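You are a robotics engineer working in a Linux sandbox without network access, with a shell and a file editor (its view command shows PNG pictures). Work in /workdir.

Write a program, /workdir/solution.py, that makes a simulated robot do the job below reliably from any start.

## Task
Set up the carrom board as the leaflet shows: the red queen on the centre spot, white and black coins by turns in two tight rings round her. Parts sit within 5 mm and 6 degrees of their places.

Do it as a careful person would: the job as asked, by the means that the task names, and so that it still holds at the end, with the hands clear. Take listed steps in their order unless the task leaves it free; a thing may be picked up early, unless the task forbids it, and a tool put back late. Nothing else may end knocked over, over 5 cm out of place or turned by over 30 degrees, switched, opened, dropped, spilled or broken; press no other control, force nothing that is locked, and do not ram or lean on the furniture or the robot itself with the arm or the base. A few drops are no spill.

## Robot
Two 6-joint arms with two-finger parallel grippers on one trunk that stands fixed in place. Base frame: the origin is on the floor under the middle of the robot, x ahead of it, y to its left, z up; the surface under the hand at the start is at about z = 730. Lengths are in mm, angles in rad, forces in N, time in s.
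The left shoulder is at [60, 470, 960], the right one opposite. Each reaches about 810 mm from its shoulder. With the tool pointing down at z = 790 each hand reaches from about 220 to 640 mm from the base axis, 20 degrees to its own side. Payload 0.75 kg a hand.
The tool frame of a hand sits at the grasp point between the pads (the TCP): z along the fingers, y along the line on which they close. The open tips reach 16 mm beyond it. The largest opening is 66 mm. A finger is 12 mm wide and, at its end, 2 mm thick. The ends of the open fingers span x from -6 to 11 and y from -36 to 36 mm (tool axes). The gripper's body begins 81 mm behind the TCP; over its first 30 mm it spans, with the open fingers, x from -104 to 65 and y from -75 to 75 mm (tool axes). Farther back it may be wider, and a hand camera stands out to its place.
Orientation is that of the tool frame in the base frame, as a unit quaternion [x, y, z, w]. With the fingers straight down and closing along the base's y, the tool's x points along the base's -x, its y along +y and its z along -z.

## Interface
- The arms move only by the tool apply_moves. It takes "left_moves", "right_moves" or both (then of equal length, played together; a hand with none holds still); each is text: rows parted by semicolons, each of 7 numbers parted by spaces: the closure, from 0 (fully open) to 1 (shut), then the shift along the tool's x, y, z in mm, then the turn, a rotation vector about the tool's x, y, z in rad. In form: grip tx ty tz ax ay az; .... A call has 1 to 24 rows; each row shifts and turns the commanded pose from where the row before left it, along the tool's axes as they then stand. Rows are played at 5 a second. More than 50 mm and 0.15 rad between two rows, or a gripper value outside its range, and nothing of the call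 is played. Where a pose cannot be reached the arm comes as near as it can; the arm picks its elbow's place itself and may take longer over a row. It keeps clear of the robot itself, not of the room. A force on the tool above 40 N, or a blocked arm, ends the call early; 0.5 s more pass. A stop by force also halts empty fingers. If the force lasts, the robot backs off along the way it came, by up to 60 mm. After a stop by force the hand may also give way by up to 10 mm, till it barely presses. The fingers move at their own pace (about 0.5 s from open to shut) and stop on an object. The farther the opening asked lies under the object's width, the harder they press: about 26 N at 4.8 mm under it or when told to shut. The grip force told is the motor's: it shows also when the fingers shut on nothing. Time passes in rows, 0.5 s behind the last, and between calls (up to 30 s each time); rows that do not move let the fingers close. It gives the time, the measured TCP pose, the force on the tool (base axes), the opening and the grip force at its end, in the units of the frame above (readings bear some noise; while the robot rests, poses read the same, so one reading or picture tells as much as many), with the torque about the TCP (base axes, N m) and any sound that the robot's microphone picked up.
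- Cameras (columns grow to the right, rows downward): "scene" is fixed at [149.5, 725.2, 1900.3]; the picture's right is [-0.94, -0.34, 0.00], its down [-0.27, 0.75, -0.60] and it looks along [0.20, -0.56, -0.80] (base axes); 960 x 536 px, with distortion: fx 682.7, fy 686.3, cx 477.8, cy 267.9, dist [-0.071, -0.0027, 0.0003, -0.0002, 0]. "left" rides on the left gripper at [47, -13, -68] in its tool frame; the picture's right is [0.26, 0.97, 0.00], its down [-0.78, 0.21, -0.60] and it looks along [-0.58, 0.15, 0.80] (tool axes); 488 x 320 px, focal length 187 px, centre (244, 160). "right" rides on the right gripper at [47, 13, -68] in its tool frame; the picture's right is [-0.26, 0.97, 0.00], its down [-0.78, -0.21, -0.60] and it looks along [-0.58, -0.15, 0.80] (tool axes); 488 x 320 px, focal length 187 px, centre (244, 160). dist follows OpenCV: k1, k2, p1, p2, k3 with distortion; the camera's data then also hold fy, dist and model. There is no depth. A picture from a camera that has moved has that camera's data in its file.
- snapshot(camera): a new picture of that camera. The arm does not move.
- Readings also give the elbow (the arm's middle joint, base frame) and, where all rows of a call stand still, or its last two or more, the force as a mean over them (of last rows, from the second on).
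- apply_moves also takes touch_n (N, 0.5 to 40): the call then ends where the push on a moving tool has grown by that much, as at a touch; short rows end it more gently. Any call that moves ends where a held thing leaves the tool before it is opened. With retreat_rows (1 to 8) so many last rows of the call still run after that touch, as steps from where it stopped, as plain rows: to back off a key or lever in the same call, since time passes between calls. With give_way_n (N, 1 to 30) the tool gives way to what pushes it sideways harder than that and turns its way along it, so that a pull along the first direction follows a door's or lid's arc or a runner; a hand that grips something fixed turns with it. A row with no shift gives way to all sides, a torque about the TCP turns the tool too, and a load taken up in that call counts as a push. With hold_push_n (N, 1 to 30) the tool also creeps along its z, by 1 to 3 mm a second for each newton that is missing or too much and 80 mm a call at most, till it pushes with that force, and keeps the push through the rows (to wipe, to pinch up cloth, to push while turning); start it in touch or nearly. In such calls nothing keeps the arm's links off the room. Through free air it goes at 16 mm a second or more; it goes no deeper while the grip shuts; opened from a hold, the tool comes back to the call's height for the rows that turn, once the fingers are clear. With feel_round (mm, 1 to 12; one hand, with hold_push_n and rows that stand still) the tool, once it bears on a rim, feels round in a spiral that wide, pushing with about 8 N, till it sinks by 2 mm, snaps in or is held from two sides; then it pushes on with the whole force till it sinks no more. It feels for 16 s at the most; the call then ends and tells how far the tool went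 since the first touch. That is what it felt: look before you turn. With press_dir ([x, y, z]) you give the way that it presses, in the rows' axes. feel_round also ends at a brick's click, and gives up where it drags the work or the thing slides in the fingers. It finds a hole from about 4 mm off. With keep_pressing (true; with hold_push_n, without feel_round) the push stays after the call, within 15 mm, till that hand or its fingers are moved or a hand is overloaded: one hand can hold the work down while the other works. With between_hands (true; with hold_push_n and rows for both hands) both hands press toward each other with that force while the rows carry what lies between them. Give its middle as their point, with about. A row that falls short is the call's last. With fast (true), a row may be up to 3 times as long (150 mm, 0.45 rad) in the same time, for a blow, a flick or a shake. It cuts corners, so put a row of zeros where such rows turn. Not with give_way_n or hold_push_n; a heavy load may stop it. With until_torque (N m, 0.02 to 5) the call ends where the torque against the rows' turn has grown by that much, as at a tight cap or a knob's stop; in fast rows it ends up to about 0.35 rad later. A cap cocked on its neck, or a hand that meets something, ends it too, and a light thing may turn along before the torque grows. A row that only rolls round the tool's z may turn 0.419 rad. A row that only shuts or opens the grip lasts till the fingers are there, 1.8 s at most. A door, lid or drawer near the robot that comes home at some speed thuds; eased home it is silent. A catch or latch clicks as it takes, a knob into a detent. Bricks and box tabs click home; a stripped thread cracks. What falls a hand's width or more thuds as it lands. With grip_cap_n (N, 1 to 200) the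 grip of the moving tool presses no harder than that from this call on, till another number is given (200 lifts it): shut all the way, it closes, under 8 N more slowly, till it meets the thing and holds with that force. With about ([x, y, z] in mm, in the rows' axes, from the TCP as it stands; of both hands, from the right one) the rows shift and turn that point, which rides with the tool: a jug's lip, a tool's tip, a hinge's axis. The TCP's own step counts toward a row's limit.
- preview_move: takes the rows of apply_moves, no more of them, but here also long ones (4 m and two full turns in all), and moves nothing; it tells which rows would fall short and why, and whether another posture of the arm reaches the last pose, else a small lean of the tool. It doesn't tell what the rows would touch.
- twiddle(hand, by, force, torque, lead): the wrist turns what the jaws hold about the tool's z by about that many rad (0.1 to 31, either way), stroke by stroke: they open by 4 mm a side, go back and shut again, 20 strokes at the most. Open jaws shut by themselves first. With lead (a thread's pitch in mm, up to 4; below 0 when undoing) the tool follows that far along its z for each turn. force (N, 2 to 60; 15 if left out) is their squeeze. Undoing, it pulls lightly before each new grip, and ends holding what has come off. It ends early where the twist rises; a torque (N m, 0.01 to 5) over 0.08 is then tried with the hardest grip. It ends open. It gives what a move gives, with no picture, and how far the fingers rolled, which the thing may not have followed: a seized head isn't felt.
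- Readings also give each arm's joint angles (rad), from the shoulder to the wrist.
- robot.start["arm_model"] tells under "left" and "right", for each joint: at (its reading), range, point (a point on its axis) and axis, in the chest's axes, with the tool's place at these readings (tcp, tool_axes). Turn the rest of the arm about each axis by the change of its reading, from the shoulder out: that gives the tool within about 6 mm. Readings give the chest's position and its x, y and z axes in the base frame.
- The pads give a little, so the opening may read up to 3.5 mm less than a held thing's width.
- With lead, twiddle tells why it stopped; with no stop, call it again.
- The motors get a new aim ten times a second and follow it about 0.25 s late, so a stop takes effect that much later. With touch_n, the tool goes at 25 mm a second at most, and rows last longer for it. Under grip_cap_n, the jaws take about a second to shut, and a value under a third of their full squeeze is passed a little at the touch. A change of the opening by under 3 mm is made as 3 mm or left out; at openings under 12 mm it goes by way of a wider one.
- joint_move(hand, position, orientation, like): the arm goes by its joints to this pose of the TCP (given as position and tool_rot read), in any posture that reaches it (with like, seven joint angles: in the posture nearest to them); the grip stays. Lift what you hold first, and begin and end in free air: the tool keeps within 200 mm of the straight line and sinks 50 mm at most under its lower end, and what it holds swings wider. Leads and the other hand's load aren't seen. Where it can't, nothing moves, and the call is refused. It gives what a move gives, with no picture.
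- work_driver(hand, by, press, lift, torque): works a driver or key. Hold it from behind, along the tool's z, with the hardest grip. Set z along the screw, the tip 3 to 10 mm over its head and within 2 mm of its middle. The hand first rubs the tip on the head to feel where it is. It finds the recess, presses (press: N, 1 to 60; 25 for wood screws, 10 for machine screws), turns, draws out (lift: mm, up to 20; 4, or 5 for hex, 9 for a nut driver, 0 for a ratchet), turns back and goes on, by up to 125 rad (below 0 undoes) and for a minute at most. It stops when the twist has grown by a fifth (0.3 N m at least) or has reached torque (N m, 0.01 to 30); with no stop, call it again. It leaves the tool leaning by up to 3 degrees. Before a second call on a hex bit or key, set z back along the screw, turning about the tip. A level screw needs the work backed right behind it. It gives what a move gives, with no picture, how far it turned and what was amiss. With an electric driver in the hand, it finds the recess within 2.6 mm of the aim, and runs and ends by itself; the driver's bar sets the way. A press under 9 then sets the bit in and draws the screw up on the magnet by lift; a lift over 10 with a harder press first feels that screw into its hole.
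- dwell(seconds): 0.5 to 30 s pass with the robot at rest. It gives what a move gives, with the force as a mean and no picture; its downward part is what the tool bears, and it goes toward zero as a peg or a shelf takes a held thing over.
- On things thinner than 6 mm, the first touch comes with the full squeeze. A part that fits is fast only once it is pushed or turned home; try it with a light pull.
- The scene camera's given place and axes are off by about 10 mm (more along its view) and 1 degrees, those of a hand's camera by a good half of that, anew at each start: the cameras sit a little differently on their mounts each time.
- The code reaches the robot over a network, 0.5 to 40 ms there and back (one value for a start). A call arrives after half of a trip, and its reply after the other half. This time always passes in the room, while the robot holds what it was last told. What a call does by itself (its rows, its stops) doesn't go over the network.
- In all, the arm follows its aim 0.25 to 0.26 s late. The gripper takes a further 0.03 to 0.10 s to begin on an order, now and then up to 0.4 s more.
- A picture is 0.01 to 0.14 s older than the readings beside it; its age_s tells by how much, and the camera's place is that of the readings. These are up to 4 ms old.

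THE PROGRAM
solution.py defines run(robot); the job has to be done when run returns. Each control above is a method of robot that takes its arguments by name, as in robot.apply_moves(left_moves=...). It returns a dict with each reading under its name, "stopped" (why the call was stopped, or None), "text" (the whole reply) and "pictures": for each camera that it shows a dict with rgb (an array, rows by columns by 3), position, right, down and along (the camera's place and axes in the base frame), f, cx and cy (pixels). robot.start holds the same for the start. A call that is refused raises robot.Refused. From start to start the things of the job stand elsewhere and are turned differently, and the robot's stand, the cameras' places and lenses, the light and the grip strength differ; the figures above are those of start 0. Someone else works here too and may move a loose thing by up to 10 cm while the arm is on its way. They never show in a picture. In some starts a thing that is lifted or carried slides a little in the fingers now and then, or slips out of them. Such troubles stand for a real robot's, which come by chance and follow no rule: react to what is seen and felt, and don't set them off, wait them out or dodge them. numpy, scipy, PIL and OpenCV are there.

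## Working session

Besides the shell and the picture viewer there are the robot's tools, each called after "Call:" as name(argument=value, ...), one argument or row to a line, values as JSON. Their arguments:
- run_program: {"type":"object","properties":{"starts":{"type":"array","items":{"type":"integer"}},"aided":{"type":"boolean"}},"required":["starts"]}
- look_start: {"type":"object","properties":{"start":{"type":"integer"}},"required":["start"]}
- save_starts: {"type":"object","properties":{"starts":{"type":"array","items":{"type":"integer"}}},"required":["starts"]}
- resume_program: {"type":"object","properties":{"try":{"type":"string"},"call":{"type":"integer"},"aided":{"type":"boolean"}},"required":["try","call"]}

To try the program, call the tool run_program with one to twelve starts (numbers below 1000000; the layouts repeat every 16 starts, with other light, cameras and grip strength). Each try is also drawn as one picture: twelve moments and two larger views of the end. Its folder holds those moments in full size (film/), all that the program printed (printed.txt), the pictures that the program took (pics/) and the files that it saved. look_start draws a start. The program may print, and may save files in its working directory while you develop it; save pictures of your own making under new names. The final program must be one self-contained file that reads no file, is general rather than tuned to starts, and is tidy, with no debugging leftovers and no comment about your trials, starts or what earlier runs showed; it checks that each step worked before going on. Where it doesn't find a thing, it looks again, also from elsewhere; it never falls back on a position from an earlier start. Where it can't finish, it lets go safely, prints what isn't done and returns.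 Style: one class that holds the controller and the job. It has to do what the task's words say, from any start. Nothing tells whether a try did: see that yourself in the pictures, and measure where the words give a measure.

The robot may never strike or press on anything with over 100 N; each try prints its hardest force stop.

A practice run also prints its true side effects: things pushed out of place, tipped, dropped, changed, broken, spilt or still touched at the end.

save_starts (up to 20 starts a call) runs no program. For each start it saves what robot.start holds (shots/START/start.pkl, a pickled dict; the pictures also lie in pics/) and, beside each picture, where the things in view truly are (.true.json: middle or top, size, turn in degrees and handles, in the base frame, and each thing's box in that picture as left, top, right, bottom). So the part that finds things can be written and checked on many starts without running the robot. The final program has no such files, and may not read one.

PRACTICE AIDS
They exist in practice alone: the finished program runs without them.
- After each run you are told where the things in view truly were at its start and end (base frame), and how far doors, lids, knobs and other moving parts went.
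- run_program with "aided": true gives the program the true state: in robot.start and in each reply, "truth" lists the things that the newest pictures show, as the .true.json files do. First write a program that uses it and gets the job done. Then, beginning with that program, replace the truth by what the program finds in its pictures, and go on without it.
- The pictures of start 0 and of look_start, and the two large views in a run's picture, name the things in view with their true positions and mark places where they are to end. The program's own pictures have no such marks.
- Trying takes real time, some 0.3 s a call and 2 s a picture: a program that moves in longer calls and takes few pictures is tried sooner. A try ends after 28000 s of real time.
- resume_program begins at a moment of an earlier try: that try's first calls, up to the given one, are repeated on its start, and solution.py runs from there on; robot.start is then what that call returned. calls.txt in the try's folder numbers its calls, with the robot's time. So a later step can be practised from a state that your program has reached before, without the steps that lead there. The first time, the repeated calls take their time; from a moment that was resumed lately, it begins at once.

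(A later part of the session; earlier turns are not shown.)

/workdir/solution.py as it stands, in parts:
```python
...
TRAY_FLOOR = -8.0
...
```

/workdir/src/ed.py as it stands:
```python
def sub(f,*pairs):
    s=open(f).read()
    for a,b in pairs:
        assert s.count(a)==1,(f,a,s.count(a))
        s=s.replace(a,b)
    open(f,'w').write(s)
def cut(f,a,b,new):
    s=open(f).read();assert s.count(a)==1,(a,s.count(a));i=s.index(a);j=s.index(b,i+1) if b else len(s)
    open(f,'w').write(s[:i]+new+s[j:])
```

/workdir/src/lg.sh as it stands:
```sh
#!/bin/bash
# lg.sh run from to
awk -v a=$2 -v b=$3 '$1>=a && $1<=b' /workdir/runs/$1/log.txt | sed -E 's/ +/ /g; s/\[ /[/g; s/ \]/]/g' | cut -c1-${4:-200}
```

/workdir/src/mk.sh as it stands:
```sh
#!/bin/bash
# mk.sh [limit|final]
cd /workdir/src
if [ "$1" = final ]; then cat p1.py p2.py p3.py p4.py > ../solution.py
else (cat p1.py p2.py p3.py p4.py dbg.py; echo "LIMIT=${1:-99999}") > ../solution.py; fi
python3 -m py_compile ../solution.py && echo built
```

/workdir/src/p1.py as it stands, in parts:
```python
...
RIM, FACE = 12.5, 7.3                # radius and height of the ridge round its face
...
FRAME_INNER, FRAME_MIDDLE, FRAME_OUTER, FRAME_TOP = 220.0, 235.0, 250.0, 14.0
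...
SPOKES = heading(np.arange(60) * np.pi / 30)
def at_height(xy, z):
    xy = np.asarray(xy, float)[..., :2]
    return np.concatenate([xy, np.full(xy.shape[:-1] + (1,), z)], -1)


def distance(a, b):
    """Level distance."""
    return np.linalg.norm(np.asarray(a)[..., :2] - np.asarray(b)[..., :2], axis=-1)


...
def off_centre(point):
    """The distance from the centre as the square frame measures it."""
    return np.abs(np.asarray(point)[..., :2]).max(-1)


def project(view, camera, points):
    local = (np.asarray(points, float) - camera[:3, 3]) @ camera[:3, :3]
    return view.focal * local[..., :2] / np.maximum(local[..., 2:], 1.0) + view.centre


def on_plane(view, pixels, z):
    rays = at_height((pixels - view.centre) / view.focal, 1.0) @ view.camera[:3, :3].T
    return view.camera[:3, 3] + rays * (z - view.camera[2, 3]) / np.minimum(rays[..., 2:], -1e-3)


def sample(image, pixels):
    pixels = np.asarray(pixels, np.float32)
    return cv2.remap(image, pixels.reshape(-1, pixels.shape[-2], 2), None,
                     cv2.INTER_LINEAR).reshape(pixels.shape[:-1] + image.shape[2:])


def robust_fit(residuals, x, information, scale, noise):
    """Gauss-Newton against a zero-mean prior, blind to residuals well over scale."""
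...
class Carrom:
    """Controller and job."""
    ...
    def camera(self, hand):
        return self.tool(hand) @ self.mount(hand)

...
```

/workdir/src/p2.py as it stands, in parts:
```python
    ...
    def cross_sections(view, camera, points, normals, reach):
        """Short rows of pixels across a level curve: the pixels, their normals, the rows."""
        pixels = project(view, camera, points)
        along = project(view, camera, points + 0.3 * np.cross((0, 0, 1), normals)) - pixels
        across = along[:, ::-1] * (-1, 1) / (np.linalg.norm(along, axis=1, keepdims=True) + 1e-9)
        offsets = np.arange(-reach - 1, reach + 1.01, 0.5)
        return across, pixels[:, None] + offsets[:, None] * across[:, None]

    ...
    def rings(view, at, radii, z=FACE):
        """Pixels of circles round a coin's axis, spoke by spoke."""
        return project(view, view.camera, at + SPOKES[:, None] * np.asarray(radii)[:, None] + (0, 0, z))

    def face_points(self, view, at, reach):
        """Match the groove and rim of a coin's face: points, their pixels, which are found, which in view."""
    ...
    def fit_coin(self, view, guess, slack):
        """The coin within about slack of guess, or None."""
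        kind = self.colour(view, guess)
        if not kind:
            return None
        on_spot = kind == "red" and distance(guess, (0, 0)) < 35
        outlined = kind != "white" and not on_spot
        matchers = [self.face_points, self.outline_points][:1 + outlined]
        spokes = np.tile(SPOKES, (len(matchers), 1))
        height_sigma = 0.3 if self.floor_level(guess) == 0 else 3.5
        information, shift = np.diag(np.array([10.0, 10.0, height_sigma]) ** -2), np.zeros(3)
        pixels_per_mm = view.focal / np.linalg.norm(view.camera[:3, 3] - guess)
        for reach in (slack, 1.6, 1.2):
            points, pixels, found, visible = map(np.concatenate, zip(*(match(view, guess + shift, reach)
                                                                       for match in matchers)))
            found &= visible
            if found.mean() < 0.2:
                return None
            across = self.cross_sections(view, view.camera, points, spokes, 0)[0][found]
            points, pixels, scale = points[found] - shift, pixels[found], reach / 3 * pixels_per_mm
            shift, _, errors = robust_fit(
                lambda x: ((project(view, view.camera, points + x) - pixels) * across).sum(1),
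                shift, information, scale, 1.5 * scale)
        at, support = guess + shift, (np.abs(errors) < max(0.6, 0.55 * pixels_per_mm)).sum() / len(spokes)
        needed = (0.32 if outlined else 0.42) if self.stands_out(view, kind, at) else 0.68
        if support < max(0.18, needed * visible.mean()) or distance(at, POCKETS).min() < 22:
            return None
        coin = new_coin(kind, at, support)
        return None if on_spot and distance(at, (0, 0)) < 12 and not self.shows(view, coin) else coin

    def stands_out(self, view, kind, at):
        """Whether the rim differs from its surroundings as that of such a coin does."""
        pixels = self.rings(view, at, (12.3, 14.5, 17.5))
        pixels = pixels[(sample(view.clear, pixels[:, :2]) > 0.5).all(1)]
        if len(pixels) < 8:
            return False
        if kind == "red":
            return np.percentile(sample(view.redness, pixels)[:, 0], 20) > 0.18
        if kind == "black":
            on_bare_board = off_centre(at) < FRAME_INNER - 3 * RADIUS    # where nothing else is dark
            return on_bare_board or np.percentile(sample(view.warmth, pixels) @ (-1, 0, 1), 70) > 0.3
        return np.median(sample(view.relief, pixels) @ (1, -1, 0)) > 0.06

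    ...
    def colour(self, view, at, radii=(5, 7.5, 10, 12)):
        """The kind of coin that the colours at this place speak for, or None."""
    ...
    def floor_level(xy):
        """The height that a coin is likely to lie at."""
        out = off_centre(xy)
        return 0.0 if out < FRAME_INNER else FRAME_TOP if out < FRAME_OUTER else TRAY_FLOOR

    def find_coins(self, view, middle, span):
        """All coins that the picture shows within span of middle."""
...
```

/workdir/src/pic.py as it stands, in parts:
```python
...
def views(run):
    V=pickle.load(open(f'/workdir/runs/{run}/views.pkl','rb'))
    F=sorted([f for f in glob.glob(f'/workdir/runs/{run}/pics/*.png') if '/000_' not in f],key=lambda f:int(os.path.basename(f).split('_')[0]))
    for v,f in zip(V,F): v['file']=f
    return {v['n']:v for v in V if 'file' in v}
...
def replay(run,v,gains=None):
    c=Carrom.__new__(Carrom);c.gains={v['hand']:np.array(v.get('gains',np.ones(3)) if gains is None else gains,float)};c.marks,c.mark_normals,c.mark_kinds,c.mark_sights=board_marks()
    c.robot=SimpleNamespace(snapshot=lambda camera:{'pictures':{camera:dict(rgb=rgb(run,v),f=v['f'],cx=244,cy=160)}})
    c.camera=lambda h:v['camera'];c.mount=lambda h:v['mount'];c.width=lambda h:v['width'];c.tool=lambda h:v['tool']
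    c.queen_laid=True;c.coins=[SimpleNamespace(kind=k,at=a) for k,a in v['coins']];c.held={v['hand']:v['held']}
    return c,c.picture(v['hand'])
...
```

```bash
cd /workdir/src && cat > t51.py <<'E'
from pic import *
import re
src=open('p2.py').read()
def face_support(c,view,guess,slack=2.0):
    information, shift = np.diag(np.array([10.0, 10.0, 3.5]) ** -2), np.zeros(3)
    ppm = view.focal / np.linalg.norm(view.camera[:3, 3] - guess)
    for reach in (slack, 1.6, 1.2):
        points, pixels, found, visible = c.face_points(view, guess + shift, reach)
        found &= visible
        if found.mean() < 0.2: return 0,visible.mean()
        across = c.cross_sections(view, view.camera, points, SPOKES, 0)[0][found]
        points, pixels, scale = points[found] - shift, pixels[found], reach / 3 * ppm
        shift, _, errors = robust_fit(lambda x: ((project(view, view.camera, points + x) - pixels) * across).sum(1),shift, information, scale, 1.5 * scale)
    return (np.abs(errors) < max(0.6, 0.55 * ppm)).sum() / 60,visible.mean()
rng=np.random.default_rng(0)
for d in sorted(glob.glob('/workdir/runs/03[5-7]_*')):
    run=os.path.basename(d);V=views(run);S=[];N=[];Far=[]
    for n,v in V.items():
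        if v['phase']=='pick' and v.get('refit') and v['refit'][0]=='black' and v['camera'][2,3]>85 and v['fits'] and len(S)<6:
            c,view=replay(run,v);s,vis=face_support(c,view,v['refit'][1] if not v['fits'] else min(v['fits'],key=lambda f:distance(f[2],v['refit'][1]))[2]);S.append(s/max(vis,.3))
        if v['phase'] in('search','recover') and v['hand']=='right' and len(N)<240 and run[-3:] not in('239','241'):
            c,view=replay(run,v)
            for k in range(120):
                g=np.array([rng.uniform(-240,200),-rng.uniform(221,249),14.])
                if distance(g,view.camera[:3,3])<140 and c.colour(view,g)=='black':
                    s,vis=face_support(c,view,g)
                    if vis>.6:N.append(s/vis)
    print(run,np.array(S),'bare',len(N),np.sort(N)[-3:])
E
python3 t51.py
```

```text
035_start208 [0.48 0.47 0.47 0.45 0.45 0.48] bare 9 [0.17 0.2  0.22]
035_start209 [0.52 0.42 0.53 0.53 0.48 0.47] bare 8 [0.  0.2 0.2]
035_start210 [0.53 0.45 0.53 0.47 0.43 0.57] bare 17 [0.23 0.24 0.32]
035_start211 [0.62 0.57 0.55 0.57 0.62 0.6 ] bare 51 [0.24 0.25 0.25]
035_start212 [0.52 0.5  0.55 0.5  0.55 0.62] bare 38 [0.32 0.32 0.37]
035_start213 [0.37 0.35 0.33 0.27 0.25 0.3 ] bare 15 [0.25 0.27 0.3 ]
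035_start215 [0.48 0.37 0.47 0.45 0.43 0.43] bare 12 [0.2 0.2 0.2]
035_start216 [0.52 0.45 0.48 0.47 0.57 0.47] bare 26 [0.23 0.28 0.34]
035_start219 [0.47 0.37 0.52 0.45 0.42 0.5 ] bare 154 [0.29 0.31 0.32]
035_start220 [0.62 0.5  0.55 0.53 0.52 0.57] bare 30 [0.18 0.18 0.18]
035_start222 [0.53 0.55 0.67 0.48 0.52 0.52] bare 18 [0.18 0.18 0.2 ]
035_start223 [0.7  0.63 0.68 0.45 0.77 0.63] bare 6 [0.2  0.2  0.31]
036_start211 [0.68 0.52 0.55 0.57 0.58 0.58] bare 58 [0.22 0.23 0.23]
036_start212 [0.5  0.52 0.55 0.5  0.58 0.58] bare 12 [0.28 0.3  0.33]
036_start213 [0.32 0.37 0.33 0.37 0.37 0.42] bare 39 [0.27 0.27 0.31]
036_start219 [0.48 0.4  0.53 0.43 0.42 0.45] bare 17 [0.   0.15 0.18]
036_start224 [0.52 0.5  0.53 0.52 0.6  0.58] bare 46 [0.28 0.29 0.33]
036_start226 [0.53 0.4  0.57 0.55 0.4  0.53] bare 22 [0.28 0.3  0.3 ]
036_start230 [0.57 0.55 0.43 0.4  0.43 0.43] bare 12 [0.15 0.17 0.18]
036_start232 [0.4  0.45 0.55 0.45 0.5  0.45] bare 19 [0.12 0.13 0.2 ]
037_start233 [0.53 0.42 0.53 0.53 0.43 0.55] bare 59 [0.27 0.28 0.28]
037_start235 [0.42 0.45 0.53 0.52 0.52 0.53] bare 56 [0.37 0.38 0.38]
037_start237 [0.78 0.7  0.6  0.57 0.55 0.63] bare 13 [0.3  0.32 0.33]
037_start238 [0.58 0.58 0.58 0.53 0.58 0.57] bare 24 [0.22 0.23 0.3 ]
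037_start239 [0.6  0.58 0.63 0.53 0.55 0.63] bare 0 []
037_start241 [0.52 0.42 0.52 0.55 0.53 0.55] bare 0 []
```

```bash
cd /workdir/src && cat > t52.py <<'E'
from pic import *
def stat(c,view,g):
    pixels=c.rings(view,g,(9,12.3,17.5));pixels=pixels[(sample(view.clear,pixels)>.5).all(1)]
    r=sample(view.redness,pixels)
    return np.median(r[:,2])-np.percentile(r[:,:2],75),np.median(r[:,2])-np.median(r[:,:2])
Carrom.stands_out=lambda *a:True
for run,ns,px in (('037_start239',(166,170,172,180),((237,85),(238,84),(233,79),(263,211))),('037_start241',(162,166,168,170,172,174),((246,89),(244,89),(242,85),(171,56),(229,63),(304,188)))):
    V=views(run)
    for n,p in zip(ns,px):
        c,view=replay(run,V[n])
        g=at_height(on_plane(view,np.array(p,float),FRAME_TOP+FACE),FRAME_TOP)
        k=c.fit_coin(view,g,2.0)
        print(run[-3:],n,np.array(stat(c,view,g)).round(3)*100,k and (k.at,round(k.support,2)))
rng=np.random.default_rng(0)
for d in sorted(glob.glob('/workdir/runs/03[6-7]_*')):
    run=os.path.basename(d);V=views(run);S=[];N=[];Far=[]
    for n,v in V.items():
        if v['phase']=='pick' and v.get('refit') and v['refit'][0]=='black' and v['fits'] and len(S)<18:
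            c,view=replay(run,v);S.append(stat(c,view,min(v['fits'],key=lambda f:distance(f[2],v['refit'][1]))[2]))
        if v['phase'] in('search','recover') and v['hand']=='right' and len(N)<240 and run[-3:] not in('239','241'):
            c,view=replay(run,v)
            for k in range(120):
                g=np.array([rng.uniform(-240,200),-rng.uniform(221,249),14.])
                if distance(g,view.camera[:3,3])<140 and c.colour(view,g)=='black' and sample(view.clear,c.rings(view,g,[15])).mean()>.5:
                    N.append(stat(c,view,g))
    print(run,100*np.min(S,0),'bare',len(N),100*np.max(N,0) if N else '')
E
python3 t52.py
```

```text
239 166 [2.8 3.2] (array([ -26.78, -243.73,   17.28]), np.float64(0.53))
239 170 [2.8 3.1] (array([ -26.71, -244.03,   13.35]), np.float64(0.48))
239 172 [2.7 3. ] (array([ -26.4 , -243.04,   14.87]), np.float64(0.45))
239 180 [3.  4.8] (array([ -28.32, -244.08,   11.95]), np.float64(0.39))
241 162 [2.9 3.3] (array([ -70.77, -242.4 ,   15.78]), np.float64(0.5))
241 166 [3.1 3.5] (array([ -70.87, -243.06,   16.92]), np.float64(0.54))
241 168 [3.2 3.6] (array([ -70.38, -242.51,   13.07]), np.float64(0.48))
241 170 [3.  3.6] (array([ -71.43, -241.7 ,    9.74]), np.float64(0.5))
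241 172 [2.7 3.4] (array([ -70.44, -241.68,   13.04]), np.float64(0.46))
241 174 [4.2 5.1] (array([ -71.3 , -245.13,   10.14]), np.float64(0.38))
036_start211 [7.32 8.01] bare 49 [0.56 1.62]
036_start212 [7.09 7.92] bare 18 [0.38 0.9 ]
036_start213 [7.04 7.68] bare 52 [0.27 0.83]
036_start219 [7.9  8.72] bare 16 [-0.08  0.45]
036_start224 [7.33 7.89] bare 52 [0.74 1.14]
036_start226 [7.2  7.79] bare 12 [0.24 0.64]
036_start230 [5.57 7.45] bare 15 [0.96 1.15]
036_start232 [6.1  7.88] bare 12 [0.25 0.48]
037_start233 [4.81 5.  ] bare 62 [0.69 1.03]
037_start235 [3.43 3.93] bare 55 [0.67 1.03]
037_start237 [7.01 7.7 ] bare 18 [0.54 1.2 ]
037_start238 [6.78 7.51] bare 34 [0.44 0.63]
037_start239 [7.03 7.45] bare 0 
037_start241 [6.46 7.42] bare 0 
```

```bash
cd /workdir/src && python3 - <<'E'
from ed import sub
sub('p2.py',("""        if kind == "black":
            on_bare_board""","""        if kind == "black" and self.floor_level(at) == FRAME_TOP:    # the frame is as dark, but brown
            rim, _, around = sample(view.redness, pixels).T
            return np.median(around) - np.percentile(rim, 75) > 0.018
        if kind == "black":
            on_bare_board"""))
E
cat > t53.py <<'E'
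from pic import *
for run,ns in (('037_start239',(166,170,172,174,176,178,180)),('037_start241',(162,166,168,170,172,174))):
    V=views(run)
    for n in ns:
        c,view=replay(run,V[n]);mid,span=V[n]['note']
        print(run[-3:],n,[(k.kind,k.at.round(),round(k.support,2)) for k in c.find_coins(view,mid,span) if k.at[2]>4])
tot=0
for d in sorted(glob.glob('/workdir/runs/03[5-7]_*')):
    run=os.path.basename(d);V=views(run)
    if run[-3:] in('239','241'): continue
    for n,v in V.items():
        if v['phase'] in('search','recover') and v.get('note') and off_centre(v['note'][0])>100:
            c,view=replay(run,v);tot+=1
            F=[(k.kind,k.at.round(),round(k.support,2)) for k in c.find_coins(view,*v['note']) if FRAME_INNER<off_centre(k.at)<FRAME_OUTER+8]
            if F: print(run,n,F)
print(tot)
E
python3 t53.py
```

```text
239 166 [('black', array([ -27., -244.,   11.]), np.float64(0.52))]
239 170 [('black', array([ -27., -243.,   15.]), np.float64(0.53))]
239 172 [('black', array([ -27., -243.,   15.]), np.float64(0.44))]
239 174 []
239 176 []
239 178 []
239 180 [('black', array([ -28., -244.,   12.]), np.float64(0.38))]
241 162 [('black', array([ -71., -243.,   17.]), np.float64(0.57))]
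241 166 [('black', array([ -71., -243.,   11.]), np.float64(0.6))]
241 168 [('black', array([ -71., -243.,   18.]), np.float64(0.5))]
241 170 [('black', array([ -71., -242.,   13.]), np.float64(0.49))]
241 172 [('black', array([ -71., -243.,   18.]), np.float64(0.5))]
241 174 []
214
```

```bash
cd /workdir/src && python3 - <<'E'
from ed import sub
sub('p2.py',("height_sigma = 0.3 if self.floor_level(guess) == 0 else 3.5","height_sigma = 3.5 if self.floor_level(guess) == TRAY_FLOOR else 0.3"))
s=open('x_drop2.py').read()
a=s.index("            P=[");b=s.index("\n",a)
s=s[:a]+"            P=[(-190,sg*rng.uniform(222,248)),(-130,sg*rng.uniform(222,248)),(-60,sg*rng.uniform(222,248)),(10,sg*rng.uniform(222,248)),(-rng.uniform(224,246),sg*rng.uniform(30,130)),(70,sg*rng.uniform(222,248))]"+s[b:]
open('x_frame.py','w').write(s)
E
./mk.sh 2500 && cat x_frame.py >> ../solution.py
```

```text
built
```

Call:
run_program(
  starts=[213,239,241,242,246,219],
)

```text
start 213: the program ran to its end; ended at 1152 s after 923 calls; force stops 1, the hardest at 40 N; side effects: none; picture: runs/038_start213/film.png
truly, at the start (base frame, mm): carrom board middle [540.0, -89.0, 744.0], turned -89.0 degrees; red queen middle [559.0, 295.0, 740.0], turned -5.0 degrees; white carrom coin middle [353.0, 250.0, 740.0], turned -5.0 degrees; white carrom coin middle [403.0, 249.0, 740.0], turned -5.0 degrees; white carrom coin middle [456.0, 244.0, 740.0], turned -5.0 degrees; white carrom coin middle [503.0, 242.0, 740.0], turned -5.0 degrees; white carrom coin middle [556.0, 234.0, 740.0], turned -5.0 degrees; white carrom coin middle [359.0, 311.0, 740.0], turned -5.0 degrees; white carrom coin middle [411.0, 306.0, 740.0], turned -5.0 degrees; white carrom coin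 middle [459.0, 301.0, 740.0], turned -5.0 degrees; white carrom coin middle [510.0, 300.0, 740.0], turned -5.0 degrees; black carrom coin middle [324.0, -482.0, 740.0], turned -2.0 degrees; black carrom coin middle [379.0, -481.0, 740.0], turned -2.0 degrees; black carrom coin middle [429.0, -482.0, 740.0], turned -2.0 degrees; black carrom coin middle [477.0, -481.0, 740.0], turned -2.0 degrees; black carrom coin middle [526.0, -485.0, 740.0], turned -2.0 degrees
truly, at the end (base frame, mm): carrom board middle [541.0, -88.0, 744.0], turned -89.0 degrees; red queen middle [542.0, -89.0, 748.0], turned -46.0 degrees; white carrom coin middle [574.0, -142.0, 748.0], turned -7.0 degrees; white carrom coin middle [480.0, -89.0, 748.0], turned -22.0 degrees; white carrom coin middle [526.0, -63.0, 748.0], turned 27.0 degrees; white carrom coin middle [573.0, -34.0, 748.0], turned -39.0 degrees; white carrom coin middle [513.0, -142.0, 748.0], turned -66.0 degrees; white carrom coin middle [527.0, -115.0, 748.0], turned -23.0 degrees; white carrom coin middle [573.0, -87.0, 748.0], turned -24.0 degrees; white carrom coin middle [510.0, -35.0, 748.0], turned -39.0 degrees; white carrom coin middle [603.0, -88.0, 748.0], turned -43.0 degrees; black carrom coin middle [541.0, -35.0, 748.0], turned 4.0 degrees; black carrom coin middle [496.0, -116.0, 748.0], turned 7.0 degrees; black carrom coin middle [495.0, -63.0, 748.0], turned 12.0 degrees; black carrom coin middle [589.0, -60.0, 748.0], turned 17.0 degrees; black carrom coin middle [589.0, -114.0, 748.0], turned 22.0 degrees
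a white coin is no longer where it was seen
the right arm: stopped in row 1 (right hand): the force on the tool passed its limit at 40 N (the readings are from after the stop); the commanded pose is now the measured one
dropped at call 225
Beginning anew: a black coin is no longer where it was seen.
The board is set up; no coin is more than 2.7 mm off.
calls 923 real 792 err w1.6 b1.6 b0.6 b2.7 w0.6 w1.0 w1.2 w0.7 r0.4 b1.2 b0.7 b0.5 b2.4 w0.4 w1.1 w1.7 b0.8 b1.0 w1.5 | search52 search60 search225 drag400 recover833 search838 6

start 239: the program ran to its end; ended at 1224 s after 930 calls; force stops 0; side effects: none; picture: runs/038_start239/film.png
truly, at the start (base frame, mm): carrom board middle [540.0, -89.0, 744.0], turned -91.0 degrees; red queen middle [537.0, 311.0, 740.0], turned -2.0 degrees; white carrom coin middle [334.0, 254.0, 740.0], turned -2.0 degrees; white carrom coin middle [385.0, 256.0, 740.0], turned -2.0 degrees; white carrom coin middle [437.0, 254.0, 740.0], turned -2.0 degrees; white carrom coin middle [485.0, 255.0, 740.0], turned -2.0 degrees; white carrom coin middle [538.0, 250.0, 740.0], turned -2.0 degrees; white carrom coin middle [337.0, 315.0, 740.0], turned -2.0 degrees; white carrom coin middle [389.0, 314.0, 740.0], turned -2.0 degrees; white carrom coin middle [437.0, 311.0, 740.0], turned -2.0 degrees; white carrom coin middle [488.0, 313.0, 740.0], turned -2.0 degrees; black carrom coin middle [339.0, -485.0, 740.0], turned -1.0 degrees; black carrom coin middle [393.0, -484.0, 740.0], turned -1.0 degrees; black carrom coin middle [443.0, -484.0, 740.0], turned -1.0 degrees; black carrom coin middle [491.0, -482.0, 740.0], turned -1.0 degrees; black carrom coin middle [541.0, -484.0, 740.0], turned -1.0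 degrees
truly, at the end (base frame, mm): carrom board middle [541.0, -87.0, 744.0], turned -91.0 degrees; red queen middle [540.0, -88.0, 748.0], turned -44.0 degrees; white carrom coin middle [509.0, -140.0, 748.0], turned -10.0 degrees; white carrom coin middle [480.0, -86.0, 748.0], turned -15.0 degrees; white carrom coin middle [525.0, -115.0, 748.0], turned -43.0 degrees; white carrom coin middle [574.0, -35.0, 748.0], turned -29.0 degrees; white carrom coin middle [570.0, -142.0, 748.0], turned -69.0 degrees; white carrom coin middle [526.0, -61.0, 748.0], turned -10.0 degrees; white carrom coin middle [572.0, -88.0, 748.0], turned -22.0 degrees; white carrom coin middle [509.0, -33.0, 748.0], turned -43.0 degrees; white carrom coin middle [603.0, -88.0, 748.0], turned -47.0 degrees; black carrom coin middle [557.0, -61.0, 748.0], turned 3.0 degrees; black carrom coin middle [511.0, -87.0, 748.0], turned 10.0 degrees; black carrom coin middle [541.0, -34.0, 748.0], turned 9.0 degrees; black carrom coin middle [494.0, -112.0, 748.0], turned 18.0 degrees; black carrom coin middle [588.0, -62.0, 748.0], turned 28.0 degrees
a black coin is no longer where it was seen
dropped at call 210
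Beginning anew: the fingers missed a white coin.
Beginning anew: a white coin is no longer where it was seen.
Beginning anew: a white coin is no longer where it was seen.
Beginning anew: the right arm: stopped in row 12 (right hand): the held thing left the tool; the commanded pose is now the measured one.
Beginning anew: a white coin is no longer where it was seen.
The board is set up; no coin is more than 2.4 mm off.
calls 930 real 799 err w1.4 b0.6 b0.9 b0.1 w0.4 w2.4 w0.4 w0.1 r0.7 b0.8 b0.5 b0.7 b0.1 w1.1 w0.1 w0.5 b1.0 b0.3 w0.5 | search52 search54 search210 search232 recover261 recover684 recover769 search775 recover814 recover868 search873 11

start 241: the program ran to its end; ended at 1160 s after 906 calls; force stops 0; side effects: none; picture: runs/038_start241/film.png
truly, at the start (base frame, mm): carrom board middle [538.0, -97.0, 744.0], turned -90.0 degrees; red queen middle [538.0, 304.0, 740.0], turned -8.0 degrees; white carrom coin middle [330.0, 268.0, 740.0], turned -8.0 degrees; white carrom coin middle [381.0, 265.0, 740.0], turned -8.0 degrees; white carrom coin middle [433.0, 257.0, 740.0], turned -8.0 degrees; white carrom coin middle [480.0, 253.0, 740.0], turned -8.0 degrees; white carrom coin middle [533.0, 243.0, 740.0], turned -8.0 degrees; white carrom coin middle [339.0, 329.0, 740.0], turned -8.0 degrees; white carrom coin middle [391.0, 322.0, 740.0], turned -8.0 degrees; white carrom coin middle [438.0, 314.0, 740.0], turned -8.0 degrees; white carrom coin middle [489.0, 310.0, 740.0], turned -8.0 degrees; black carrom coin middle [326.0, -494.0, 740.0], turned -5.0 degrees; black carrom coin middle [380.0, -496.0, 740.0], turned -5.0 degrees; black carrom coin middle [430.0, -499.0, 740.0], turned -5.0 degrees; black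 carrom coin middle [479.0, -501.0, 740.0], turned -5.0 degrees; black carrom coin middle [334.0, -436.0, 740.0], turned -5.0 degrees
truly, at the end (base frame, mm): carrom board middle [538.0, -97.0, 744.0], turned -90.0 degrees; red queen middle [539.0, -97.0, 748.0], turned -44.0 degrees; white carrom coin middle [524.0, -70.0, 748.0], turned -8.0 degrees; white carrom coin middle [476.0, -98.0, 748.0], turned -23.0 degrees; white carrom coin middle [508.0, -44.0, 748.0], turned -35.0 degrees; white carrom coin middle [506.0, -150.0, 748.0], turned -73.0 degrees; white carrom coin middle [568.0, -150.0, 748.0], turned -22.0 degrees; white carrom coin middle [523.0, -122.0, 748.0], turned -28.0 degrees; white carrom coin middle [569.0, -97.0, 748.0], turned -38.0 degrees; white carrom coin middle [600.0, -97.0, 748.0], turned -42.0 degrees; black carrom coin middle [508.0, -96.0, 748.0], turned 34.0 degrees; black carrom coin middle [585.0, -124.0, 748.0], turned 8.0 degrees; black carrom coin middle [492.0, -70.0, 748.0], turned 37.0 degrees; black carrom coin middle [555.0, -123.0, 748.0], turned -8.0 degrees; black carrom coin middle [538.0, -151.0, 748.0], turned 4.0 degrees; black carrom coin middle [492.0, -123.0, 748.0], turned 15.0 degrees
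dropped at call 222
Beginning anew: a black coin is no longer where it was seen.
Beginning anew: a black coin is no longer where it was seen.
The board is set up; no coin is more than 1.7 mm off.
calls 906 real 767 err w1.3 b0.2 b0.7 b0.6 w0.4 w0.4 w0.3 w1.3 r0.3 b0.1 b0.7 b1.3 b1.7 w1.3 w1.1 w0.8 b0.4 b0.1 w1.5 | search52 search54 search222 search246 recover323 search328 recover350 7

start 242: the program ran to its end; ended at 1197 s after 944 calls; force stops 0; side effects: none; picture: runs/038_start242/film.png
truly, at the start (base frame, mm): carrom board middle [538.0, -147.0, 744.0], turned -90.0 degrees; red queen middle [546.0, 232.0, 740.0], turned -2.0 degrees; white carrom coin middle [344.0, 175.0, 740.0], turned -2.0 degrees; white carrom coin middle [394.0, 178.0, 740.0], turned -2.0 degrees; white carrom coin middle [447.0, 175.0, 740.0], turned -2.0 degrees; white carrom coin middle [494.0, 176.0, 740.0], turned -2.0 degrees; white carrom coin middle [547.0, 171.0, 740.0], turned -2.0 degrees; white carrom coin middle [346.0, 237.0, 740.0], turned -2.0 degrees; white carrom coin middle [398.0, 235.0, 740.0], turned -2.0 degrees; white carrom coin middle [446.0, 232.0, 740.0], turned -2.0 degrees; white carrom coin middle [498.0, 234.0, 740.0], turned -2.0 degrees; black carrom coin middle [329.0, -538.0, 740.0], turned 1.0 degrees; black carrom coin middle [383.0, -535.0, 740.0], turned 1.0 degrees; black carrom coin middle [433.0, -534.0, 740.0], turned 1.0 degrees; black carrom coin middle [481.0, -531.0, 740.0], turned 1.0 degrees; black carrom coin middle [531.0, -532.0, 740.0], turned 1.0 degrees
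truly, at the end (base frame, mm): carrom board middle [540.0, -147.0, 744.0], turned -90.0 degrees; red queen middle [541.0, -147.0, 748.0], turned -43.0 degrees; white carrom coin middle [571.0, -147.0, 748.0], turned -5.0 degrees; white carrom coin middle [525.0, -122.0, 748.0], turned 36.0 degrees; white carrom coin middle [572.0, -200.0, 748.0], turned -30.0 degrees; white carrom coin middle [511.0, -199.0, 748.0], turned 7.0 degrees; white carrom coin middle [602.0, -147.0, 748.0], turned -29.0 degrees; white carrom coin middle [526.0, -173.0, 748.0], turned -8.0 degrees; white carrom coin middle [479.0, -148.0, 748.0], turned -20.0 degrees; white carrom coin middle [509.0, -93.0, 748.0], turned -43.0 degrees; white carrom coin middle [572.0, -94.0, 748.0], turned -40.0 degrees; black carrom coin middle [587.0, -120.0, 748.0], turned 11.0 degrees; black carrom coin middle [540.0, -93.0, 748.0], turned 33.0 degrees; black carrom coin middle [509.0, -148.0, 748.0], turned 24.0 degrees; black carrom coin middle [494.0, -174.0, 748.0], turned 30.0 degrees; black carrom coin middle [586.0, -173.0, 748.0], turned 32.0 degrees
a white coin is no longer where it was seen
dropped at call 214
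Beginning anew: a black coin is no longer where it was seen.
Beginning anew: a black coin is no longer where it was seen.
Beginning anew: a white coin is no longer where it was seen.
The board is set up; no coin is more than 1.8 mm off.
calls 944 real 794 err w0.7 b0.3 b0.4 b1.0 w0.2 w1.6 w0.2 w1.1 r0.0 b1.1 b0.8 b1.0 b0.3 w1.0 w0.3 w0.7 b0.5 b0.7 w1.8 | search52 search54 search214 search234 search257 search273 recover320 search325 recover855 search860 recover897 11

start 246: the program ran to its end; ended at 1242 s after 953 calls; force stops 1, the hardest at 40 N; side effects: none; picture: runs/038_start246/film.png
truly, at the start (base frame, mm): carrom board middle [590.0, -82.0, 744.0], turned -90.0 degrees; red queen middle [609.0, 306.0, 740.0], turned 0.0 degrees; white carrom coin middle [408.0, 244.0, 740.0], turned 0.0 degrees; white carrom coin middle [458.0, 248.0, 740.0], turned 0.0 degrees; white carrom coin middle [511.0, 246.0, 740.0], turned 0.0 degrees; white carrom coin middle [558.0, 249.0, 740.0], turned 0.0 degrees; white carrom coin middle [612.0, 246.0, 740.0], turned 0.0 degrees; white carrom coin middle [409.0, 305.0, 740.0], turned 0.0 degrees; white carrom coin middle [461.0, 305.0, 740.0], turned 0.0 degrees; white carrom coin middle [509.0, 304.0, 740.0], turned 0.0 degrees; white carrom coin middle [561.0, 307.0, 740.0], turned 0.0 degrees; black carrom coin middle [399.0, -514.0, 740.0], turned 8.0 degrees; black carrom coin middle [453.0, -504.0, 740.0], turned 8.0 degrees; black carrom coin middle [502.0, -496.0, 740.0], turned 8.0 degrees; black carrom coin middle [549.0, -487.0, 740.0], turned 8.0 degrees; black carrom coin middle [598.0, -482.0, 740.0], turned 8.0 degrees
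truly, at the end (base frame, mm): carrom board middle [591.0, -81.0, 744.0], turned -90.0 degrees; red queen middle [591.0, -81.0, 748.0], turned -48.0 degrees; white carrom coin middle [576.0, -55.0, 748.0], turned 0.0 degrees; white carrom coin middle [529.0, -80.0, 748.0], turned -14.0 degrees; white carrom coin middle [622.0, -136.0, 748.0], turned -26.0 degrees; white carrom coin middle [575.0, -108.0, 748.0], turned -39.0 degrees; white carrom coin middle [561.0, -135.0, 748.0], turned -64.0 degrees; white carrom coin middle [623.0, -81.0, 748.0], turned -8.0 degrees; white carrom coin middle [561.0, -28.0, 748.0], turned -23.0 degrees; white carrom coin middle [655.0, -81.0, 748.0], turned -29.0 degrees; white carrom coin middle [622.0, -28.0, 748.0], turned -30.0 degrees; black carrom coin middle [544.0, -54.0, 748.0], turned 19.0 degrees; black carrom coin middle [560.0, -80.0, 748.0], turned 25.0 degrees; black carrom coin middle [638.0, -108.0, 748.0], turned 31.0 degrees; black carrom coin middle [591.0, -27.0, 748.0], turned 37.0 degrees; black carrom coin middle [592.0, -136.0, 748.0], turned 45.0 degrees
dropped at call 218
Beginning anew: the left arm: stopped in row 4 (left hand): the force on the tool passed its limit at 40 N (the readings are from after the stop); the commanded pose is now the measured one.
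Beginning anew: a red coin is no longer where it was seen.
Beginning anew: a black coin is no longer where it was seen.
Beginning anew: a white coin is no longer where it was seen.
The board is set up; no coin is more than 2.1 mm off.
calls 953 real 831 err w0.2 b1.0 b0.9 b1.0 w2.1 w0.6 w1.2 w0.3 r0.6 b0.6 b0.5 b1.2 b1.4 w0.5 w1.0 w0.9 b1.4 b1.4 w0.8 | search52 search54 search218 search236 search252 search268 recover460 recover591 recover875 search880 recover915 search920 12

start 219: the program ran to its end; ended at 1104 s after 872 calls; force stops 0; side effects: none; picture: runs/038_start219/film.png
truly, at the start (base frame, mm): carrom board middle [538.0, -147.0, 744.0], turned -90.0 degrees; red queen middle [532.0, 255.0, 740.0], turned -8.0 degrees; white carrom coin middle [324.0, 219.0, 740.0], turned -8.0 degrees; white carrom coin middle [374.0, 217.0, 740.0], turned -8.0 degrees; white carrom coin middle [427.0, 208.0, 740.0], turned -8.0 degrees; white carrom coin middle [474.0, 204.0, 740.0], turned -8.0 degrees; white carrom coin middle [527.0, 194.0, 740.0], turned -8.0 degrees; white carrom coin middle [333.0, 280.0, 740.0], turned -8.0 degrees; white carrom coin middle [385.0, 273.0, 740.0], turned -8.0 degrees; white carrom coin middle [432.0, 266.0, 740.0], turned -8.0 degrees; white carrom coin middle [484.0, 262.0, 740.0], turned -8.0 degrees; black carrom coin middle [339.0, -553.0, 740.0], turned 1.0 degrees; black carrom coin middle [394.0, -550.0, 740.0], turned 1.0 degrees; black carrom coin middle [444.0, -549.0, 740.0], turned 1.0 degrees; black carrom coin middle [492.0, -546.0, 740.0], turned 1.0 degrees; black carrom coin middle [541.0, -547.0, 740.0], turned 1.0 degrees
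truly, at the end (base frame, mm): carrom board middle [538.0, -147.0, 744.0], turned -90.0 degrees; red queen middle [539.0, -147.0, 748.0], turned -44.0 degrees; white carrom coin middle [523.0, -120.0, 748.0], turned -9.0 degrees; white carrom coin middle [478.0, -148.0, 748.0], turned -16.0 degrees; white carrom coin middle [509.0, -93.0, 748.0], turned -31.0 degrees; white carrom coin middle [569.0, -93.0, 748.0], turned -38.0 degrees; white carrom coin middle [508.0, -200.0, 748.0], turned -65.0 degrees; white carrom coin middle [571.0, -201.0, 748.0], turned -9.0 degrees; white carrom coin middle [524.0, -174.0, 748.0], turned -22.0 degrees; white carrom coin middle [570.0, -148.0, 748.0], turned -38.0 degrees; white carrom coin middle [600.0, -146.0, 748.0], turned -39.0 degrees; black carrom coin middle [554.0, -120.0, 748.0], turned 22.0 degrees; black carrom coin middle [539.0, -200.0, 748.0], turned 39.0 degrees; black carrom coin middle [539.0, -94.0, 748.0], turned 26.0 degrees; black carrom coin middle [586.0, -173.0, 748.0], turned 29.0 degrees; black carrom coin middle [584.0, -120.0, 748.0], turned 38.0 degrees
dropped at call 222
Beginning anew: a white coin is no longer where it was seen.
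The board is set up; no coin is more than 1.7 mm off.
calls 872 real 757 err w1.3 b0.6 b0.6 b1.0 w1.1 w1.2 w0.4 w0.3 r0.2 b0.7 b0.3 b0.8 b0.7 w0.5 w0.6 w1.0 b1.7 b0.9 w0.4 | search52 search54 search222 search242 recover839 search845 6
```

```bash
cd /workdir/src && for r in 213 246; do n=$(grep STOP ../runs/038_start$r/log.txt | head -1 | cut -d' ' -f1); ./lg.sh 038_start$r $((n-11)) $n 140; echo; done; for r in 213 242 246 219; do grep -E "PICK|RECOVER| coin |SEARCH" ../runs/038_start$r/log.txt | grep -B4 -A3 RECOVER | tail -8 | sed -E 's/ +/ /g' | cut -c1-110; echo; done
```

```text
212 drive r 1 goal [-233.1 -94.8 24.7] err [1.3 1.5 0.6] dq [-1 0 -2 0 0 0] lag [-5 -15 -12 -2 6 -7]
213 opening r 44.0 44.4 0.1
214 drive r 8 goal [-231.3 -92.3 55.6] err [-0.6 -1.8 -1.1] dq [0 -106 42 0 0 0] lag [-2 -39 2 6 4 -7]
214 PICK right black [-114.4 -395.7 -6.9] [46.6 18.9] t 253.9 156
215 drive r 16 goal [-125.1 -406.9 23.1] err [-0.3 -3.5 2.3] dq [-951 61 68 149 -80 -207] lag [11 1 3 1 -4 4]
216 look 0 heel [-125.4 -410.4 25.4] [44.9 20.7] corr [0. 0. 0.]
216 coin [-108.3 -393.5 -11.] rel [24.1 -0.1 -36.4] sup 0.67
217 drive r 5 goal [-115.5 -401.1 -0.] err [0.7 -1.4 1.] dq [32 108 -67 0 0 0] lag [9 -2 -13 -7 1 9]
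218 look 0 heel [-114.8 -402.5 1.] [46.3 19.6] corr [0. 0. 0.]
218 coin [-109.4 -393.5 -11.9] rel [10.2 2.3 -12.9] sup 0.62
219 drive r 3 goal [-113.9 -398.2 -12.9] err [4.7 -0.7 4.1] dq [12 51 -26 0 0 0] lag [6 5 -8 -7 2 11]
220 look 0 heel [-109.1 -399. -8.8] [47.2 19.2] corr [0. 0. 0.]
220 coin [-108.8 -393.2 -11.5] rel [4.5 3.7 -2.7] sup 0.67
221 drive r 1 goal [-112.4 -397. -12.5] err [3.2 -2. 3.] dq [3 9 3 0 0 0] lag [9 8 8 -9 3 4]
222 look 0 heel [-109.2 -399. -9.5] [46.7 19.2] corr [0. 0. 0.]
222 coin [-109.1 -393.7 -12.] rel [4. 3.6 -2.6] sup 0.62
223 STOP the right arm: stopped in row 1 (right hand): the force on the tool passed its limit at 40 [-109.2 -396.6 -8.7]

449 look 1 heel [50. -16.7 -0.5] [54.3 29.3] corr [-0.6 0.6 -0.2]
449 coin [63.7 0.5 0.1] rel [22. -1.1 0.6] sup 0.70
450 drive r 8 goal [35.4 -37. 29.5] err [-3.2 -1.7 -1.8] dq [-22 -67 0 0 186 0] lag [-3 -52 -11 2 2 3]
451 drive r 5 goal [-13.8 -20.8 90.] err [-3.6 -0.2 -0.3] dq [72 -179 125 -52 108 101] lag [-1 -49 -3 -1 5 1]
452 look 1 heel [-17.3 -20.4 89.8] [55.7 18.9] corr [0. 0.6 0.1]
452 seen w63.7,0.7,0(1.0) w30.8,53.5,0(0.9) b47.3,26.4,-0(0.9) b-0.3,54.0,-0(0.9) b15.8,27.7,0(0.8)
452 STATE w0.2 b1.1 b0.7 b1.1 w2.2 - - - - - - - - - - - - - - | loose bbbbbbrwwwwwww
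452 PICK left white [-141.1 261. -8.] [-86.7 18.9] up t 571.8 371
453 drive r 12 goal [-70. -260. 90.] err [2.4 0.4 0.1] dq [-403 -490 898 181 -332 -497] lag [-2 -43 0 0 -5 5]
454 drive l 8 goal [-143.4 301.4 37.] err [1. -0.8 0.5] dq [105 118 33 138 -93 -388] lag [3 -9 3 6 2 3]
455 look 0 heel [-142.5 300.6 37.5] [-83. 20.2] corr [0. 0. 0.]
455 coin [-135.9 261. -8.] rel [40.1 1.7 -45.5] sup 0.00
456 drive l 5 goal [-136.2 266.5 24.] err [-0.4 -0. 0.3] dq [56 89 -111 -8 21 10] lag [4 -8 1 4 -1 0]
457 look 0 heel [-136.6 266.5 24.3] [-86.5 20.4] corr [0. 0. 0.]
458 drive l 3 goal [-136.1 264.5 3.] err [3.7 -1.4 6.2] dq [3 63 -35 0 0 0] lag [5 2 -10 4 1 4]
459 look 0 heel [-132.4 263.1 9.2] [-86.8 19.8] corr [0. 0. 0.]
460 STOP the left arm: stopped in row 4 (left hand): the force on the tool passed its limit at 40 N [-132.1 262.8 8.6]
460 RECOVER

823 coin [ 31.3 -55. 0.1] rel [25.7 2.5 -0.9] sup 0.65
825 coin [ 31.6 -55.2 0.1] rel [25.5 2.1 -0.9] sup 0.62
827 coin [ 31.9 -54.7 0.1] rel [25.5 2. -0.9] sup 0.63
830 PICK right black [-209. -78.3 0. ] [ 143.4 18.9] up t 1035.0 712
833 RECOVER
838 SEARCH black 7 23 [(array([-191.4, -237.3, 13.9]), 110.0)]
848 PICK right black [ -55.3 -244.8 14. ] [ 57.8 18.9] t 1064.2 731
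850 coin [ -55.2 -244.9 13.9] rel [ 15.2 2.2 -30.7] sup 0.38

886 coin [-11.2 -71.4 -0.1] rel [29. -1.2 -0.5] sup 0.72
889 coin [ -0.2 -56.4 0.1] rel [25.3 -0.2 0.4] sup 0.71
891 coin [ 0.2 -53. 0.2] rel [25.5 -0.6 0.7] sup 0.78
894 PICK left white [-54.9 209. 0. ] [-89.6 18.9] up t 1125.1 747
897 RECOVER
903 PICK left white [ 13. 247.8 14. ] [-91.7 18.9] t 1140.2 756
906 coin [ 14. 249.1 14.1] rel [ 14.6 1.4 -28.8] sup 0.67
908 coin [ 13.8 247.7 14.2] rel [ 10.9 -1.7 -10.7] sup 0.77

905 coin [ -3.8 -58.7 0.2] rel [21.6 0.1 -1.9] sup 0.73
907 coin [ 0.7 -55.2 0.2] rel [20.9 0.5 -1.9] sup 0.62
909 coin [ 0.9 -54.8 0.2] rel [20.8 0.4 -1.6] sup 0.67
912 PICK left white [-135.9 261. -8. ] [-90.9 18.9] up t 1187.5 794
915 RECOVER
920 SEARCH white 8 23 [(array([-135.4, 91.6, 0. ]), 110.0)]
926 PICK right white [-232.4 64.8 14. ] [ 88.6 18.9] t 1206.8 808
928 coin [-232.1 64.9 14. ] rel [ 14.3 -0.2 -29. ] sup 0.88

829 coin [ -3. -57.7 -0. ] rel [ 25.4 0. 1.7] sup 0.68
831 coin [ -0.8 -54.8 0. ] rel [ 25.5 0.1 1.1] sup 0.70
833 coin [ 0.1 -53. 0.1] rel [ 25.6 0.1 0.9] sup 0.83
836 PICK left white [ 10.4 209. 0. ] [-89.9 22.9] up t 1052.6 726
839 RECOVER
845 SEARCH white 8 23 [(array([-135.3, 90.5, 0. ]), 110.0)]
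847 PICK right white [-227.6 101.6 14. ] [ 81.3 18.9] t 1072.0 738
849 coin [-227.3 101.7 14.1] rel [ 16.8 -0. -29.1] sup 0.67
```

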